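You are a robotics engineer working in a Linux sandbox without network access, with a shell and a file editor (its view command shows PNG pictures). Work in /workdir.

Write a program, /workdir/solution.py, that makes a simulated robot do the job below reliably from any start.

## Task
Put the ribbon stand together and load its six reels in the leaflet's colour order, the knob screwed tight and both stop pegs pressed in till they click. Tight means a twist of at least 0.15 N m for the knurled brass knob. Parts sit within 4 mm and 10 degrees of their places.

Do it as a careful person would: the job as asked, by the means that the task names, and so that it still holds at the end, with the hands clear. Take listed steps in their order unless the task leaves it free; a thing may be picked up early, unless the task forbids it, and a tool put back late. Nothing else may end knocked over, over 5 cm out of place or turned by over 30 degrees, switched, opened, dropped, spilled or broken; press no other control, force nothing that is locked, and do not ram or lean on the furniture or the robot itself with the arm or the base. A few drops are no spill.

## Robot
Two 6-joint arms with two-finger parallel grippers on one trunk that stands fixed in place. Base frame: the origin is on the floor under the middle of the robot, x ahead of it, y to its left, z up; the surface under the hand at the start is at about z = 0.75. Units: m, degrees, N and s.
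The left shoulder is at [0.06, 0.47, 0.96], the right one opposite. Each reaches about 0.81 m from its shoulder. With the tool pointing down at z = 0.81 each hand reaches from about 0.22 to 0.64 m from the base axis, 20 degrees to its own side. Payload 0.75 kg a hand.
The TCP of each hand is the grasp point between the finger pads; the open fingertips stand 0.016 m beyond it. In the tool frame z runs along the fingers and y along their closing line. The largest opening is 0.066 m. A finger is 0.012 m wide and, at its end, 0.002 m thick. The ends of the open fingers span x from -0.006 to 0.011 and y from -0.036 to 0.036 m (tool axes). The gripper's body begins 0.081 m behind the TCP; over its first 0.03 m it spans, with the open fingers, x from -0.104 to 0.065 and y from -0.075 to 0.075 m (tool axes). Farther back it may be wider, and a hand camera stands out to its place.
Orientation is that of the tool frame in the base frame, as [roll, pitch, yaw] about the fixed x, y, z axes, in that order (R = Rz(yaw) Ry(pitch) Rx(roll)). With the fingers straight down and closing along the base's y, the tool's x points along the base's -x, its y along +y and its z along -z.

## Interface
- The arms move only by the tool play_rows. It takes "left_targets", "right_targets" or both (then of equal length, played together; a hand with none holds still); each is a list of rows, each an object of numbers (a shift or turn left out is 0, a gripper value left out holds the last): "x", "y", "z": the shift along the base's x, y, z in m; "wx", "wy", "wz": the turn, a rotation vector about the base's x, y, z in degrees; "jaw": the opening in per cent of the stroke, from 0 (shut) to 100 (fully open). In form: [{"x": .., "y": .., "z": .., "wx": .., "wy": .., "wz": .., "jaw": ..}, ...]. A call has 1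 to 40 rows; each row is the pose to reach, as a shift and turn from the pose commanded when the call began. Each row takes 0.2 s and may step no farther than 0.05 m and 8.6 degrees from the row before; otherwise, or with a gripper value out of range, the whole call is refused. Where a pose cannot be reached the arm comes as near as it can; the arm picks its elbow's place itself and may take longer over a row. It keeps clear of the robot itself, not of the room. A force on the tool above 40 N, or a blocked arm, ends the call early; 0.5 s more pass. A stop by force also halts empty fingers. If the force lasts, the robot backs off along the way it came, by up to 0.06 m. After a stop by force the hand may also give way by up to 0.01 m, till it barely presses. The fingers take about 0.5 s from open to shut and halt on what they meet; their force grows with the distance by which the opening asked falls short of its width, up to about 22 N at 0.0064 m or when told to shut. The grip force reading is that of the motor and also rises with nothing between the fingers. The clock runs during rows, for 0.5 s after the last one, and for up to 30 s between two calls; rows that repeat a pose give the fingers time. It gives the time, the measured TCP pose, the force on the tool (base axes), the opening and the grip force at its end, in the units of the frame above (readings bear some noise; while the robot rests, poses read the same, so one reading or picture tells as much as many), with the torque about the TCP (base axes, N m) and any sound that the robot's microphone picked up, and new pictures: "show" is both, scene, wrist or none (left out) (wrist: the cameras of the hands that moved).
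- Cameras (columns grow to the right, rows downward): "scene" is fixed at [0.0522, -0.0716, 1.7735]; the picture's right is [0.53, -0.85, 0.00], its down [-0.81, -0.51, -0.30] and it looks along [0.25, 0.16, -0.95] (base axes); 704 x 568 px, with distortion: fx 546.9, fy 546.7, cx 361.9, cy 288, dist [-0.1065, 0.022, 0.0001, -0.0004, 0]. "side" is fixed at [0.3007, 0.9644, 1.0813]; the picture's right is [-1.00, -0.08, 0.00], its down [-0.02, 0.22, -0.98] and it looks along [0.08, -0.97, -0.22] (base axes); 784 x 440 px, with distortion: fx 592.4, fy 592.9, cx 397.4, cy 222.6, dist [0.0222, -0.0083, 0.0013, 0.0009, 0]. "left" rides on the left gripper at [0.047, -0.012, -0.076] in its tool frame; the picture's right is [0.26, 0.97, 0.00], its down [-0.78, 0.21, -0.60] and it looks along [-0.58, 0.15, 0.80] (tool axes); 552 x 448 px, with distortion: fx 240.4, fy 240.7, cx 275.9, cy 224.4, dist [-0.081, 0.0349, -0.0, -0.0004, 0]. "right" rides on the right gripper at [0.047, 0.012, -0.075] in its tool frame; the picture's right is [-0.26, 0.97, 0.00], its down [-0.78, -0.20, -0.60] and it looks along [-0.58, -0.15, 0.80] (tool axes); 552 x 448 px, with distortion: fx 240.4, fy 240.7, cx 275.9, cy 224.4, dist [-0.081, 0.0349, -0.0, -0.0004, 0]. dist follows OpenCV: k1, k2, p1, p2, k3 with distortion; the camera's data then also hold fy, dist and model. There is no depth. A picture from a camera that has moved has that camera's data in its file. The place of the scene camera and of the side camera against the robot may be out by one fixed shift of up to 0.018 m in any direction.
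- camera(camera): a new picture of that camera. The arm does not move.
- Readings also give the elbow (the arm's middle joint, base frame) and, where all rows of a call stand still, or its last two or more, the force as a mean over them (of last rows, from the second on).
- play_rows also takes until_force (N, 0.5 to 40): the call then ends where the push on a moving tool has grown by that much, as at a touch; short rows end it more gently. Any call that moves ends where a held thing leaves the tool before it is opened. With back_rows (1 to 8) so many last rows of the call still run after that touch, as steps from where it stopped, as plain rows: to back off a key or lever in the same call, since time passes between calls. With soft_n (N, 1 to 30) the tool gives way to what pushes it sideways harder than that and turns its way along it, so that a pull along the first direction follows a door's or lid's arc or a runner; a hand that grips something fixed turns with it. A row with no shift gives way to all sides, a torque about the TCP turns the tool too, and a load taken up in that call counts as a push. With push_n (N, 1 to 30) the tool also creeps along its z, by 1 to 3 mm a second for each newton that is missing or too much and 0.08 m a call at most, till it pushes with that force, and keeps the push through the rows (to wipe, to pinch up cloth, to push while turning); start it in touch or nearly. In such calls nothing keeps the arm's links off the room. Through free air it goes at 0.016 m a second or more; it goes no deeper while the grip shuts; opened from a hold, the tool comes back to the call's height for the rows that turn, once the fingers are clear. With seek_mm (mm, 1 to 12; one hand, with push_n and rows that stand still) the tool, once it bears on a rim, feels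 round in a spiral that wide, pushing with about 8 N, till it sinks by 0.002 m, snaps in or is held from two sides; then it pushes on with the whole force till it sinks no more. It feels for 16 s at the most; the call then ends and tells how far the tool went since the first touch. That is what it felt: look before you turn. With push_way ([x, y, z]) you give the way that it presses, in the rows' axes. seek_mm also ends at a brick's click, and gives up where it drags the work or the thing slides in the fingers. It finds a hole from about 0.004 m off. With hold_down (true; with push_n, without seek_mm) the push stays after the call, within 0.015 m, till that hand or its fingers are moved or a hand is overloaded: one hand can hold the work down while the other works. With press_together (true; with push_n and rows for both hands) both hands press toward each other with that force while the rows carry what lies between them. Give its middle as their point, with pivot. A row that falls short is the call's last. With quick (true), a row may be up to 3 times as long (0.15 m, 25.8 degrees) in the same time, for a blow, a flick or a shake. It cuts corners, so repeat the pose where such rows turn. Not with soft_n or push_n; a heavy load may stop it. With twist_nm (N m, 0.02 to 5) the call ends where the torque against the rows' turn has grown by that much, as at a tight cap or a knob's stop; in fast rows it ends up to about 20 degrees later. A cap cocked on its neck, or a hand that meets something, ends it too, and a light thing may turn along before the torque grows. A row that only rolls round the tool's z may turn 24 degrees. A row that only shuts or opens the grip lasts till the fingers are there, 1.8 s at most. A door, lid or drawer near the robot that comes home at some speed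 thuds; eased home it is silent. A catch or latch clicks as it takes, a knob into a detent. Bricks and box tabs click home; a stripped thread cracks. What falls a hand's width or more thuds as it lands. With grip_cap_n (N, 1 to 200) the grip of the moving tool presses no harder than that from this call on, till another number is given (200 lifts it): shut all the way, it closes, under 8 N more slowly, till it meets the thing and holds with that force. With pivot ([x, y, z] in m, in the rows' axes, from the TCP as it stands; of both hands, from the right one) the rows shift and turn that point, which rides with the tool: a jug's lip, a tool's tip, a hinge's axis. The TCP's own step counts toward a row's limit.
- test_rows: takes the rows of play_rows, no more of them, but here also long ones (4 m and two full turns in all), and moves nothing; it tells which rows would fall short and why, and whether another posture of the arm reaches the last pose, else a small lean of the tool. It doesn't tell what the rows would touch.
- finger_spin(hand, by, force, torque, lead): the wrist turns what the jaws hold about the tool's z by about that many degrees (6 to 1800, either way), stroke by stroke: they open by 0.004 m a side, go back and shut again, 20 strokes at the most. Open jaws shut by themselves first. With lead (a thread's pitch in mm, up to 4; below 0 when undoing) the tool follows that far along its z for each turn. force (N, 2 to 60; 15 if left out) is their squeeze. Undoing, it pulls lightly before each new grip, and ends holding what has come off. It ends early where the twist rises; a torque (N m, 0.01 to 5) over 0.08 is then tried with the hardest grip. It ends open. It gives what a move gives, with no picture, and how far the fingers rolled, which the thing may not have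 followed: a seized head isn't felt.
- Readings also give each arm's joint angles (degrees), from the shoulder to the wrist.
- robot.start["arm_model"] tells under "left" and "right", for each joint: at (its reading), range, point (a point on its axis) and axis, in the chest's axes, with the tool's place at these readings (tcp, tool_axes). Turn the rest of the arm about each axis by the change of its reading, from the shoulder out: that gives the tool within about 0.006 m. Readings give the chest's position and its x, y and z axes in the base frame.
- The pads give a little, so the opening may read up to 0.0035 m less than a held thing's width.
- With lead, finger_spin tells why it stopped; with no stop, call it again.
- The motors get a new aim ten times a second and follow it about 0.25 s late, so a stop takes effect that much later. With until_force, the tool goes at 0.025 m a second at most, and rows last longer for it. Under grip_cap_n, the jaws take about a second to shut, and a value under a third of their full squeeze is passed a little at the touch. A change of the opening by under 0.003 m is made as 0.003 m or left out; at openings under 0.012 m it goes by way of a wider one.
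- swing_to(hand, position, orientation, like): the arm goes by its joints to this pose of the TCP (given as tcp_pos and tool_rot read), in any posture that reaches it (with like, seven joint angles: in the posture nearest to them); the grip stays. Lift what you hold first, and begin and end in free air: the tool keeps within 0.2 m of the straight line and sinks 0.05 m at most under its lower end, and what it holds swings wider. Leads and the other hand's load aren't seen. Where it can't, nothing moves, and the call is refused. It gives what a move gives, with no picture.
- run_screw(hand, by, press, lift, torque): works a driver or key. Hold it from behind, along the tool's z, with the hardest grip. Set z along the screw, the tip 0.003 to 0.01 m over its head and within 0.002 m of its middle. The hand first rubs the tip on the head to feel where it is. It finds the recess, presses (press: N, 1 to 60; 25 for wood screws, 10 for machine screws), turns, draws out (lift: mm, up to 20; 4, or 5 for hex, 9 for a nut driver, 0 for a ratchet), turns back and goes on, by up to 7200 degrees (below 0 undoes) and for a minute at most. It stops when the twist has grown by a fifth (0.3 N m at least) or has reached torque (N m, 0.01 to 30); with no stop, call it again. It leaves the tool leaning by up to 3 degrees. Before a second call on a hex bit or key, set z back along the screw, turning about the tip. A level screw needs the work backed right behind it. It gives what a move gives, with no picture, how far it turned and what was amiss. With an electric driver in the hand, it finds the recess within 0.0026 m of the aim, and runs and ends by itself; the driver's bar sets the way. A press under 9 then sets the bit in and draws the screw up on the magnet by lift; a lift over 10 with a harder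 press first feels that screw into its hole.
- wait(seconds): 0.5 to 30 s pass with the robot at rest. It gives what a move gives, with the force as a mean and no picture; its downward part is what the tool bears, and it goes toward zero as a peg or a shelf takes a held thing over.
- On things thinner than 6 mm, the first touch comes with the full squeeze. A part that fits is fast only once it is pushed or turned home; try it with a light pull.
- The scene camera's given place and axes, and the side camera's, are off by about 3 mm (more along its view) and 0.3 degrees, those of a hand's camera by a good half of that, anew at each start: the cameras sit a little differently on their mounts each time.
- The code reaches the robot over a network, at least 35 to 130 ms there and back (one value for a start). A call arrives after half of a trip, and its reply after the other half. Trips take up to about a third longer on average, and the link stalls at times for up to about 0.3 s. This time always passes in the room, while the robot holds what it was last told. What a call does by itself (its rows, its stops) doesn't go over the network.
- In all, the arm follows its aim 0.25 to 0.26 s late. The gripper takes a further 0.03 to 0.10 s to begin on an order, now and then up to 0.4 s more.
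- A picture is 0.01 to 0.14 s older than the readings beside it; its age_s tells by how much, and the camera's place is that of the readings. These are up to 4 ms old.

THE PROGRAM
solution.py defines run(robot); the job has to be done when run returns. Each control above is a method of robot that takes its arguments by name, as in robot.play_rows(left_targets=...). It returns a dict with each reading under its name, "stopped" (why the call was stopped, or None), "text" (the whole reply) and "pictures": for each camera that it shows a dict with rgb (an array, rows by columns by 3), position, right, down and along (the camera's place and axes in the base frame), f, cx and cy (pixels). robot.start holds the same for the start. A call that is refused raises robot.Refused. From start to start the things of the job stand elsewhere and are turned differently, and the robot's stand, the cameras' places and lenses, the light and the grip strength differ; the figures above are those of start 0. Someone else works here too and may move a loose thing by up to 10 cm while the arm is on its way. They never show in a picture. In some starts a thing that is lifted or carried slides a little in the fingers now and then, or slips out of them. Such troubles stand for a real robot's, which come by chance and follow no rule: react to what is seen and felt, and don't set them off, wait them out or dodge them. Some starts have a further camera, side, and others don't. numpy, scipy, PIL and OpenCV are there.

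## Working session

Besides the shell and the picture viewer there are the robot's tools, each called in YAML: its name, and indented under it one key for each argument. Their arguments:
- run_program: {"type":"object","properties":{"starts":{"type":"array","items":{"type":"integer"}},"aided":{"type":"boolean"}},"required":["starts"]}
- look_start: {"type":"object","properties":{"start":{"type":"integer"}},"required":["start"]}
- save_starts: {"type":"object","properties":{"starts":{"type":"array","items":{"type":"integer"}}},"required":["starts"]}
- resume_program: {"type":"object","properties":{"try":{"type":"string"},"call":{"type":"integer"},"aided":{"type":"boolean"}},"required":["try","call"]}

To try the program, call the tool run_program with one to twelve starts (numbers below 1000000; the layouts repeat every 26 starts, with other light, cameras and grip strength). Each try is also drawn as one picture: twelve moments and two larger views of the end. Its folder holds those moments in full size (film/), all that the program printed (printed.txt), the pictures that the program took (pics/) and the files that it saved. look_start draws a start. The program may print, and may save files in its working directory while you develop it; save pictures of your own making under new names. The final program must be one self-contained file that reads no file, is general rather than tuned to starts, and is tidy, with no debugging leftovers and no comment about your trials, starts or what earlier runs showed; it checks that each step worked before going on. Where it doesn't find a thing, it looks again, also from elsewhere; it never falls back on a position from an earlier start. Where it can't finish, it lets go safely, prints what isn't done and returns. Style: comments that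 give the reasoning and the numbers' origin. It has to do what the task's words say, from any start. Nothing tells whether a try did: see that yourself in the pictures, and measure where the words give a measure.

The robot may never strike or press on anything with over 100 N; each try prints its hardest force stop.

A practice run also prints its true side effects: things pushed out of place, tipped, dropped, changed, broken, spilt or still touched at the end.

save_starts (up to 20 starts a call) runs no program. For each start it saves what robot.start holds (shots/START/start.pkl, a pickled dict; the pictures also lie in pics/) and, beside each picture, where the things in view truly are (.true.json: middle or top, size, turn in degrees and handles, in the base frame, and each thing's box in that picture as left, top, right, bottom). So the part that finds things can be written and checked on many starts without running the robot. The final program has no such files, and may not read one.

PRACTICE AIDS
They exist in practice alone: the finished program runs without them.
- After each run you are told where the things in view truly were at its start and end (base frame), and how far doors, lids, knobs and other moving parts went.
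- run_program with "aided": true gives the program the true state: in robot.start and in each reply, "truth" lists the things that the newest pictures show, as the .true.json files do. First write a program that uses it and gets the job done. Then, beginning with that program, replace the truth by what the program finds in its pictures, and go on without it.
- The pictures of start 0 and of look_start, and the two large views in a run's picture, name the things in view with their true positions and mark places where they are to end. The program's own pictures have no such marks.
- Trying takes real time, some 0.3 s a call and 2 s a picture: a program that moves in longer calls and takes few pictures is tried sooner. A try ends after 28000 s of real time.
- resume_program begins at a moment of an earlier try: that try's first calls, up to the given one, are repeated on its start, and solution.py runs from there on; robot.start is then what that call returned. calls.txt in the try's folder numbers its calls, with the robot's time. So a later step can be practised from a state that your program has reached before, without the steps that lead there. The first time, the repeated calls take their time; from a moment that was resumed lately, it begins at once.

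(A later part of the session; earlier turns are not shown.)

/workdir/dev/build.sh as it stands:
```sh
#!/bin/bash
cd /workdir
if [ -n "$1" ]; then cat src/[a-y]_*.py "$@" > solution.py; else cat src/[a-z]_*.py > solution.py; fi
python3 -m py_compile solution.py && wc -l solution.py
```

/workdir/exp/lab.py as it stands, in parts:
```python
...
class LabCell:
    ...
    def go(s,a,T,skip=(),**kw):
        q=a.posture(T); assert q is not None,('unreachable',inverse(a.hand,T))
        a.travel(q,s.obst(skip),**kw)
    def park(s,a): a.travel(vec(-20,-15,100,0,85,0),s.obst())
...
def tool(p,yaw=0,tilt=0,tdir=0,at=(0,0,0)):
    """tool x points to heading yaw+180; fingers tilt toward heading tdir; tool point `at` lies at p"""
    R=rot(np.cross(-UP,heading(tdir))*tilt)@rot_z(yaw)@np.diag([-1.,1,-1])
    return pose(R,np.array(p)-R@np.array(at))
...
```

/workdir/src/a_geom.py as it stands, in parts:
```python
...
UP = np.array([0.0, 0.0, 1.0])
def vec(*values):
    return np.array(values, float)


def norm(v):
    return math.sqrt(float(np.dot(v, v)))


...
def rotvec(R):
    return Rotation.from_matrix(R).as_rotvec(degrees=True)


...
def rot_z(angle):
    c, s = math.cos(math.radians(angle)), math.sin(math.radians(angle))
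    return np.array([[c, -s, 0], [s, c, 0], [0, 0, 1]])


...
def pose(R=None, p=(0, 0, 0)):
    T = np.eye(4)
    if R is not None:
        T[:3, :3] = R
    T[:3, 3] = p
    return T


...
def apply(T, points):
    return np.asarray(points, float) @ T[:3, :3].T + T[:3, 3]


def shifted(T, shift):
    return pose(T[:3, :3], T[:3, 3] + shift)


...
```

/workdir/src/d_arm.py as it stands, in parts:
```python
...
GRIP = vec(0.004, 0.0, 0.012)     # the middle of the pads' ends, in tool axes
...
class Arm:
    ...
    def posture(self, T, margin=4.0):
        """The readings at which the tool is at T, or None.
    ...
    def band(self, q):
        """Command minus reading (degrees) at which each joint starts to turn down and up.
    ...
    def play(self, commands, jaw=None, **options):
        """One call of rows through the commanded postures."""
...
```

```bash
cd /workdir; cat > exp/e9.py <<'E'
def stroke(a,T,tip,way,length,size):
    q=a.posture(T); now=a.tool(q); probes=[a.tool(q+0.01*d) for d in np.eye(6)]
    J=np.array([np.concatenate([apply(P,tip)-apply(now,tip),rotvec(P[:3,:3]@now[:3,:3].T)]) for P in probes]).T/0.01
    w=np.random.default_rng(0).normal(0,1,(400,3)); w*=size/np.linalg.norm(w,axis=1)[:,None]
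    dq=np.linalg.solve(J,np.column_stack([np.tile(way*length,(400,1)),w]).T).T
    return dq[np.argmax((np.abs(dq[:,:5])/vec(.15,.25,.3,.45,.35)).min(1))]
def job(c,L,R):
    c.park(R); a=L; rng=np.random.default_rng(0); k=int(round(c.W['stand'][0,3]*1000))
    T={413:tool((0.42,0.12,0.99-0.03),-44),495:tool((0.40,0.22,0.96),-90,60,-90)@pose(rot_z(0)),528:tool((0.42,0.26,0.93),90,60,-90)}[k]
    T=shifted(T,(-0.06,0.08,0)) if k!=413 else shifted(T,(-0.03,0.03,0)); c.go(a,T); print(a.q)
    for mode,size,length in (('swing',1.2,0.004),('swing',0.7,0.003),('rows',1.2,0.004),('plain',0,0.004)):
        d=stroke(a,T,GRIP,-UP,length,size) if size else a.posture(shifted(T,-length*UP))-a.posture(T); print(mode,'stroke',d); E=[];F=[]
        for i in range(8):
            G=shifted(T,rng.normal(0,0.0007,3)); q=a.posture(G); lo,hi=a.band(q); fw=np.where(d>0,hi,lo); bw=np.where(d>0,lo,hi)
            mv=a.swing if mode!='rows' else (lambda cmd:a.play([(cmd+a.aim)/2,cmd,cmd]))
            mv(q-1.3*d+bw); mv(q+fw); e=(apply(a.tool(),GRIP)-apply(G,GRIP))*1000; E.append(e)
            mv(q+d+fw); F.append((apply(a.tool(),GRIP)-apply(G,GRIP))*1000+(0,0,length*1000))
        E=np.array(E);F=np.array(F); print('  above mean',E.mean(0),'sd',E.std(0),'| in mean',F.mean(0),'sd',F.std(0),'| diff sd',(F-E).std(0))
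E
dev/build.sh exp/lab.py exp/e9.py
```

```text
992 solution.py
```

run_program:
  starts: [14,0,10]
  aided: true

```text
start 14: the program ran to its end; ended at 91 s after 98 calls; force stops 0; side effects: none; picture: runs/014_start14/film.png
truly, at the start (base frame, m): ribbon stand base middle [0.413, 0.027, 0.82], turned -88.0 degrees; cross bar middle [0.23, 0.034, 0.758], turned -104.0 degrees; purple ribbon reel middle [0.305, 0.281, 0.762], turned 25.0 degrees; blue ribbon reel middle [0.445, 0.207, 0.762], turned -152.0 degrees; green ribbon reel middle [0.23, -0.153, 0.762], turned -104.0 degrees; yellow ribbon reel middle [0.466, 0.378, 0.762], turned 157.0 degrees; pink ribbon reel middle [0.367, -0.175, 0.762], turned -165.0 degrees; red ribbon reel middle [0.347, -0.263, 0.762], turned -92.0 degrees; knurled brass knob middle [0.253, 0.41, 0.758], turned 137.0 degrees; stop peg middle [0.293, -0.182, 0.756], turned 142.0 degrees; stop peg middle [0.436, -0.111, 0.756], turned -9.0 degrees; peg block middle [0.3, -0.025, 0.758], turned -90.0 degrees; ribbon stand leaflet middle [0.616, -0.042, 0.883], turned -96.0 degrees; spacer strip middle [0.32, -0.4, 0.754], turned -88.0 degrees; purple album page middle [0.495, -0.39, 0.77], turned -89.0 degrees; spacer strip middle [0.32, -0.453, 0.754], turned -91.0 degrees
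truly, at the end (base frame, m): ribbon stand base middle [0.413, 0.027, 0.82], turned -88.0 degrees; cross bar middle [0.23, 0.034, 0.758], turned -104.0 degrees; purple ribbon reel middle [0.305, 0.281, 0.762], turned 25.0 degrees; blue ribbon reel middle [0.445, 0.207, 0.762], turned -152.0 degrees; green ribbon reel middle [0.23, -0.153, 0.762], turned -104.0 degrees; yellow ribbon reel middle [0.466, 0.378, 0.762], turned 157.0 degrees; pink ribbon reel middle [0.367, -0.175, 0.762], turned -165.0 degrees; red ribbon reel middle [0.347, -0.263, 0.762], turned -92.0 degrees; knurled brass knob middle [0.253, 0.41, 0.758], turned 137.0 degrees; stop peg middle [0.293, -0.182, 0.756], turned 142.0 degrees; stop peg middle [0.436, -0.111, 0.756], turned -9.0 degrees; peg block middle [0.3, -0.025, 0.758], turned -90.0 degrees; ribbon stand leaflet middle [0.616, -0.042, 0.883], turned -96.0 degrees; spacer strip middle [0.32, -0.559, 0.754], turned -92.0 degrees; spacer strip middle [0.32, -0.506, 0.754], turned -89.0 degrees; album back board middle [0.32, -0.7, 0.788], turned -90.0 degrees
[44.45 21.85 79.59 -0.1  78.86  0.57]
swing stroke [ 0.38 -0.47  1.5  -0.84 -1.87  0.75]
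  above mean [0.32 0.35 0.65] sd [0.21 0.14 0.17] | in mean [0.4  0.35 1.39] sd [0.25 0.17 0.28] | diff sd [0.28 0.17 0.29]
swing stroke [ 0.22 -0.26  0.98 -0.49 -1.23  0.33]
  above mean [0.36 0.36 0.8 ] sd [0.24 0.24 0.14] | in mean [0.24 0.38 1.66] sd [0.32 0.14 0.48] | diff sd [0.45 0.32 0.41]
rows stroke [ 0.38 -0.47  1.5  -0.84 -1.87  0.75]
  above mean [0.59 0.13 0.84] sd [0.47 0.53 0.39] | in mean [0.31 0.04 1.25] sd [0.56 0.62 0.44] | diff sd [0.68 0.58 0.45]
plain stroke [ 0.    0.16  0.53  0.   -0.69  0.  ]
  above mean [0.58 0.42 0.15] sd [0.33 0.44 0.26] | in mean [ 0.53  0.78 -0.32] sd [0.4  0.33 0.27] | diff sd [0.42 0.36 0.37]

start 0: the program ran to its end; ended at 98 s after 99 calls; force stops 0; side effects: none; picture: runs/014_start0/film.png
truly, at the start (base frame, m): ribbon stand base middle [0.495, 0.116, 0.82], turned 77.0 degrees; cross bar middle [0.269, 0.06, 0.758], turned -83.0 degrees; purple ribbon reel middle [0.266, 0.238, 0.762], turned 24.0 degrees; blue ribbon reel middle [0.328, 0.352, 0.762], turned -144.0 degrees; green ribbon reel middle [0.439, -0.048, 0.762], turned 98.0 degrees; yellow ribbon reel middle [0.426, 0.286, 0.762], turned 48.0 degrees; pink ribbon reel middle [0.285, -0.155, 0.762], turned -135.0 degrees; red ribbon reel middle [0.614, -0.18, 0.762], turned -173.0 degrees; knurled brass knob middle [0.338, -0.075, 0.758], turned 79.0 degrees; stop peg middle [0.378, 0.145, 0.756], turned -35.0 degrees; stop peg middle [0.427, -0.214, 0.756], turned 11.0 degrees; peg block middle [0.35, 0.025, 0.758], turned -90.0 degrees; spacer strip middle [0.37, -0.35, 0.754], turned -88.0 degrees; spacer strip middle [0.37, -0.403, 0.754], turned -91.0 degrees; ribbon stand leaflet middle [0.707, 0.097, 0.883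], turned -91.0 degrees; purple album page middle [0.545, -0.34, 0.77], turned -89.0 degrees
truly, at the end (base frame, m): ribbon stand base middle [0.495, 0.116, 0.82], turned 77.0 degrees; cross bar middle [0.269, 0.06, 0.758], turned -83.0 degrees; purple ribbon reel middle [0.266, 0.238, 0.762], turned 24.0 degrees; blue ribbon reel middle [0.328, 0.352, 0.762], turned -144.0 degrees; green ribbon reel middle [0.439, -0.048, 0.762], turned 98.0 degrees; yellow ribbon reel middle [0.426, 0.286, 0.762], turned 48.0 degrees; pink ribbon reel middle [0.285, -0.155, 0.762], turned -135.0 degrees; red ribbon reel middle [0.614, -0.18, 0.762], turned -173.0 degrees; knurled brass knob middle [0.338, -0.075, 0.758], turned 79.0 degrees; stop peg middle [0.378, 0.145, 0.756], turned -35.0 degrees; stop peg middle [0.427, -0.214, 0.756], turned 11.0 degrees; teal t-shirt middle [0.413, 0.552, 0.772], its own corners (two of the hem, then the upper outer ends) [[0.361, 0.545, 0.755], [0.38, 0.553, 0.752], [0.45, 0.495, 0.751], [0.328, 0.63, 0.751]], the middle of its top edge [0.46, 0.596, 0.752], 23% lying open; peg block middle [0.35, 0.025, 0.758], turned -90.0 degrees; album back board middle [0.37, -0.65, 0.788], turned -90.0 degrees; spacer strip middle [0.37, -0.509, 0.754], turned -92.0 degrees; spacer strip middle [0.37, -0.456, 0.754], turned -89.0 degrees
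[  -0.55   -0.65  133.09   66.45   69.89 -128.85]
swing stroke [-0.32  0.43  1.14  1.55 -0.61 -1.85]
  above mean [-0.1   0.21 -0.17] sd [0.14 0.31 0.26] | in mean [-0.21  0.22 -0.57] sd [0.22 0.27 0.32] | diff sd [0.26 0.22 0.37]
swing stroke [-0.18  0.33  0.73  0.96 -0.44 -1.33]
  above mean [-0.13  0.15 -0.41] sd [0.13 0.22 0.22] | in mean [-0.3   0.29 -0.81] sd [0.24 0.2  0.17] | diff sd [0.2  0.19 0.3 ]
rows stroke [-0.32  0.43  1.14  1.55 -0.61 -1.85]
  above mean [-0.02  0.08 -0.65] sd [0.45 0.52 0.41] | in mean [ 0.09  0.3  -0.66] sd [0.69 0.4  0.37] | diff sd [0.51 0.37 0.56]
plain stroke [ 0.    0.59  0.29  0.28 -0.35 -0.85]
  above mean [ 0.09  0.47 -0.43] sd [0.11 0.44 0.17] | in mean [-0.01  0.66 -0.49] sd [0.31 0.33 0.31] | diff sd [0.3  0.15 0.41]

start 10: the program ran to its end; ended at 97 s after 98 calls; force stops 0; side effects: none; picture: runs/014_start10/film.png
truly, at the start (base frame, m): ribbon stand base middle [0.528, 0.184, 0.82], turned 87.0 degrees; cross bar middle [0.337, 0.23, 0.758], turned 101.0 degrees; purple ribbon reel middle [0.322, -0.028, 0.762], turned 37.0 degrees; blue ribbon reel middle [0.38, 0.398, 0.762], turned 94.0 degrees; green ribbon reel middle [0.425, -0.126, 0.762], turned 7.0 degrees; yellow ribbon reel middle [0.571, 0.37, 0.762], turned 21.0 degrees; pink ribbon reel middle [0.451, -0.027, 0.762], turned -98.0 degrees; red ribbon reel middle [0.581, -0.087, 0.762], turned -28.0 degrees; knurled brass knob middle [0.53, 0.036, 0.758], turned 27.0 degrees; stop peg middle [0.34, -0.109, 0.756], turned 165.0 degrees; stop peg middle [0.609, -0.181, 0.756], turned 7.0 degrees; peg block middle [0.4, 0.075, 0.758], turned -90.0 degrees; spacer strip middle [0.42, -0.3, 0.754], turned -88.0 degrees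; spacer strip middle [0.42, -0.353, 0.754], turned -91.0 degrees; spacer strip middle [0.42, -0.406, 0.754], turned -89.0 degrees; purple album page middle [0.595, -0.29, 0.77], turned -89.0 degrees
truly, at the end (base frame, m): ribbon stand base middle [0.528, 0.184, 0.82], turned 87.0 degrees; cross bar middle [0.337, 0.23, 0.758], turned 101.0 degrees; purple ribbon reel middle [0.322, -0.028, 0.762], turned 37.0 degrees; blue ribbon reel middle [0.38, 0.398, 0.762], turned 94.0 degrees; green ribbon reel middle [0.425, -0.126, 0.762], turned 7.0 degrees; yellow ribbon reel middle [0.571, 0.37, 0.762], turned 21.0 degrees; pink ribbon reel middle [0.451, -0.027, 0.762], turned -98.0 degrees; red ribbon reel middle [0.581, -0.087, 0.762], turned -28.0 degrees; knurled brass knob middle [0.53, 0.036, 0.758], turned 27.0 degrees; stop peg middle [0.34, -0.109, 0.756], turned 165.0 degrees; stop peg middle [0.609, -0.181, 0.756], turned 7.0 degrees; peg block middle [0.4, 0.075, 0.758], turned -90.0 degrees; teal t-shirt middle [0.462, 0.602, 0.772], its own corners (two of the hem, then the upper outer ends) [[0.411, 0.595, 0.755], [0.43, 0.604, 0.752], [0.5, 0.545, 0.751], [0.378, 0.68, 0.751]], the middle of its top edge [0.51, 0.647, 0.752], 23% lying open; album back board middle [0.42, -0.6, 0.788], turned -90.0 degrees; spacer strip middle [0.42, -0.459, 0.754], turned -92.0 degrees; spacer strip middle [0.42, -0.406, 0.754], turned -89.0 degrees
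[ -8.17   8.32 129.1   63.23  73.62  44.17]
swing stroke [-0.32  0.46  1.05  1.42 -0.7  -1.88]
  above mean [0.5  0.35 0.03] sd [0.24 0.24 0.3 ] | in mean [ 0.23  0.53 -0.06] sd [0.27 0.21 0.14] | diff sd [0.38 0.39 0.4 ]
swing stroke [-0.19  0.37  0.65  0.86 -0.47 -1.22]
  above mean [0.35 0.36 0.  ] sd [0.27 0.24 0.19] | in mean [ 0.16  0.45 -0.11] sd [0.29 0.27 0.26] | diff sd [0.48 0.42 0.28]
rows stroke [-0.32  0.46  1.05  1.42 -0.7  -1.88]
  above mean [ 0.37  0.2  -0.59] sd [0.33 0.27 0.44] | in mean [ 0.5   0.33 -0.12] sd [0.45 0.27 0.34] | diff sd [0.53 0.2  0.52]
plain stroke [ 0.    0.63  0.19  0.22 -0.37 -0.76]
  above mean [ 0.44  0.53 -0.02] sd [0.3  0.16 0.2 ] | in mean [ 0.23  0.57 -0.25] sd [0.29 0.25 0.21] | diff sd [0.43 0.33 0.33]
```

```bash
cd /workdir && ls -la . src exp dev && wc -l src/* exp/*
```

```text
.:
total 100
drwxr-xr-x 11 agent agent  4096 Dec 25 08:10 .
drwxr-xr-x 22 root  root   4096 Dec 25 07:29 ..
drwxr-xr-x  2 agent agent  4096 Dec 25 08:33 __pycache__
drwxr-xr-x  2 agent agent  4096 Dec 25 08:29 dev
drwxr-xr-x  2 agent agent  4096 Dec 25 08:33 exp
drwxr-xr-x  2 agent agent  4096 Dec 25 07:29 pics
drwxr-xr-x 18 agent agent  4096 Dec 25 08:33 runs
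drwxr-xr-x 28 agent agent  4096 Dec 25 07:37 shots
-rw-r--r--  1 agent agent 49670 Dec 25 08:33 solution.py
drwxr-xr-x  2 agent agent  4096 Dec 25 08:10 src
drwxr-xr-x  3 agent agent  4096 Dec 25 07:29 start0
drwxr-xr-x  2 agent agent  4096 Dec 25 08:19 v

dev:
total 80
drwxr-xr-x  2 agent agent 4096 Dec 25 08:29 .
drwxr-xr-x 11 agent agent 4096 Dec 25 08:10 ..
-rw-r--r--  1 agent agent 1006 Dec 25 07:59 a_e3.py
-rw-r--r--  1 agent agent 1370 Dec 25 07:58 a_e3b.py
-rw-r--r--  1 agent agent 1462 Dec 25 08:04 a_e4.py
-rw-r--r--  1 agent agent  544 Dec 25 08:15 a_tmp.py
-rwxr-xr-x  1 agent agent  181 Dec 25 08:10 build.sh
-rw-r--r--  1 agent agent 1775 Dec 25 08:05 c_fing.py
-rw-r--r--  1 agent agent 3050 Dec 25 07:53 c_parts.py
-rw-r--r--  1 agent agent  461 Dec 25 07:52 c_stand.py
-rw-r--r--  1 agent agent  910 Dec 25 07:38 crops.py
-rw-r--r--  1 agent agent 1958 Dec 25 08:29 layouts.py
-rw-r--r--  1 agent agent 2540 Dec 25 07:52 lib.py
-rw-r--r--  1 agent agent  603 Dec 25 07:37 mont.py
-rw-r--r--  1 agent agent 1106 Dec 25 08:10 shots.py
-rw-r--r--  1 agent agent 1700 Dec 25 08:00 t_f.py
-rw-r--r--  1 agent agent  924 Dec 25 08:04 t_f2.py
-rw-r--r--  1 agent agent  658 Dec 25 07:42 t_kin.py
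-rw-r--r--  1 agent agent  460 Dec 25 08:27 t_m.py
-rw-r--r--  1 agent agent 1631 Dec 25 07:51 t_stand.py

exp:
total 56
drwxr-xr-x  2 agent agent 4096 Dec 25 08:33 .
drwxr-xr-x 11 agent agent 4096 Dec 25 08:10 ..
-rw-r--r--  1 agent agent 2356 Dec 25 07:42 common.py
-rw-r--r--  1 agent agent 1332 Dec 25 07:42 e1.py
-rw-r--r--  1 agent agent 1390 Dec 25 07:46 e2.py
-rw-r--r--  1 agent agent 2214 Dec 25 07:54 e3.py
-rw-r--r--  1 agent agent 2315 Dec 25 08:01 e4.py
-rw-r--r--  1 agent agent 1996 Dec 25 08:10 e5.py
-rw-r--r--  1 agent agent 1287 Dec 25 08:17 e6.py
-rw-r--r--  1 agent agent 2500 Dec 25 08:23 e7.py
-rw-r--r--  1 agent agent 3266 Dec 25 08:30 e8.py
-rw-r--r--  1 agent agent 1641 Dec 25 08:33 e9.py
-rw-r--r--  1 agent agent 5337 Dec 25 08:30 lab.py

src:
total 60
drwxr-xr-x  2 agent agent  4096 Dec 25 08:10 .
drwxr-xr-x 11 agent agent  4096 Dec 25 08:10 ..
-rw-r--r--  1 agent agent  4367 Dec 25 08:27 a_geom.py
-rw-r--r--  1 agent agent 15812 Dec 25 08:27 b_fit.py
-rw-r--r--  1 agent agent  5740 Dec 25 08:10 c_parts.py
-rw-r--r--  1 agent agent 16773 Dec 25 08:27 d_arm.py
  148 src/a_geom.py
  297 src/b_fit.py
  125 src/c_parts.py
  315 src/d_arm.py
   46 exp/common.py
   23 exp/e1.py
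   22 exp/e2.py
   40 exp/e3.py
   32 exp/e4.py
   27 exp/e5.py
   22 exp/e6.py
   36 exp/e7.py
   40 exp/e8.py
   18 exp/e9.py
   89 exp/lab.py
 1280 total
```

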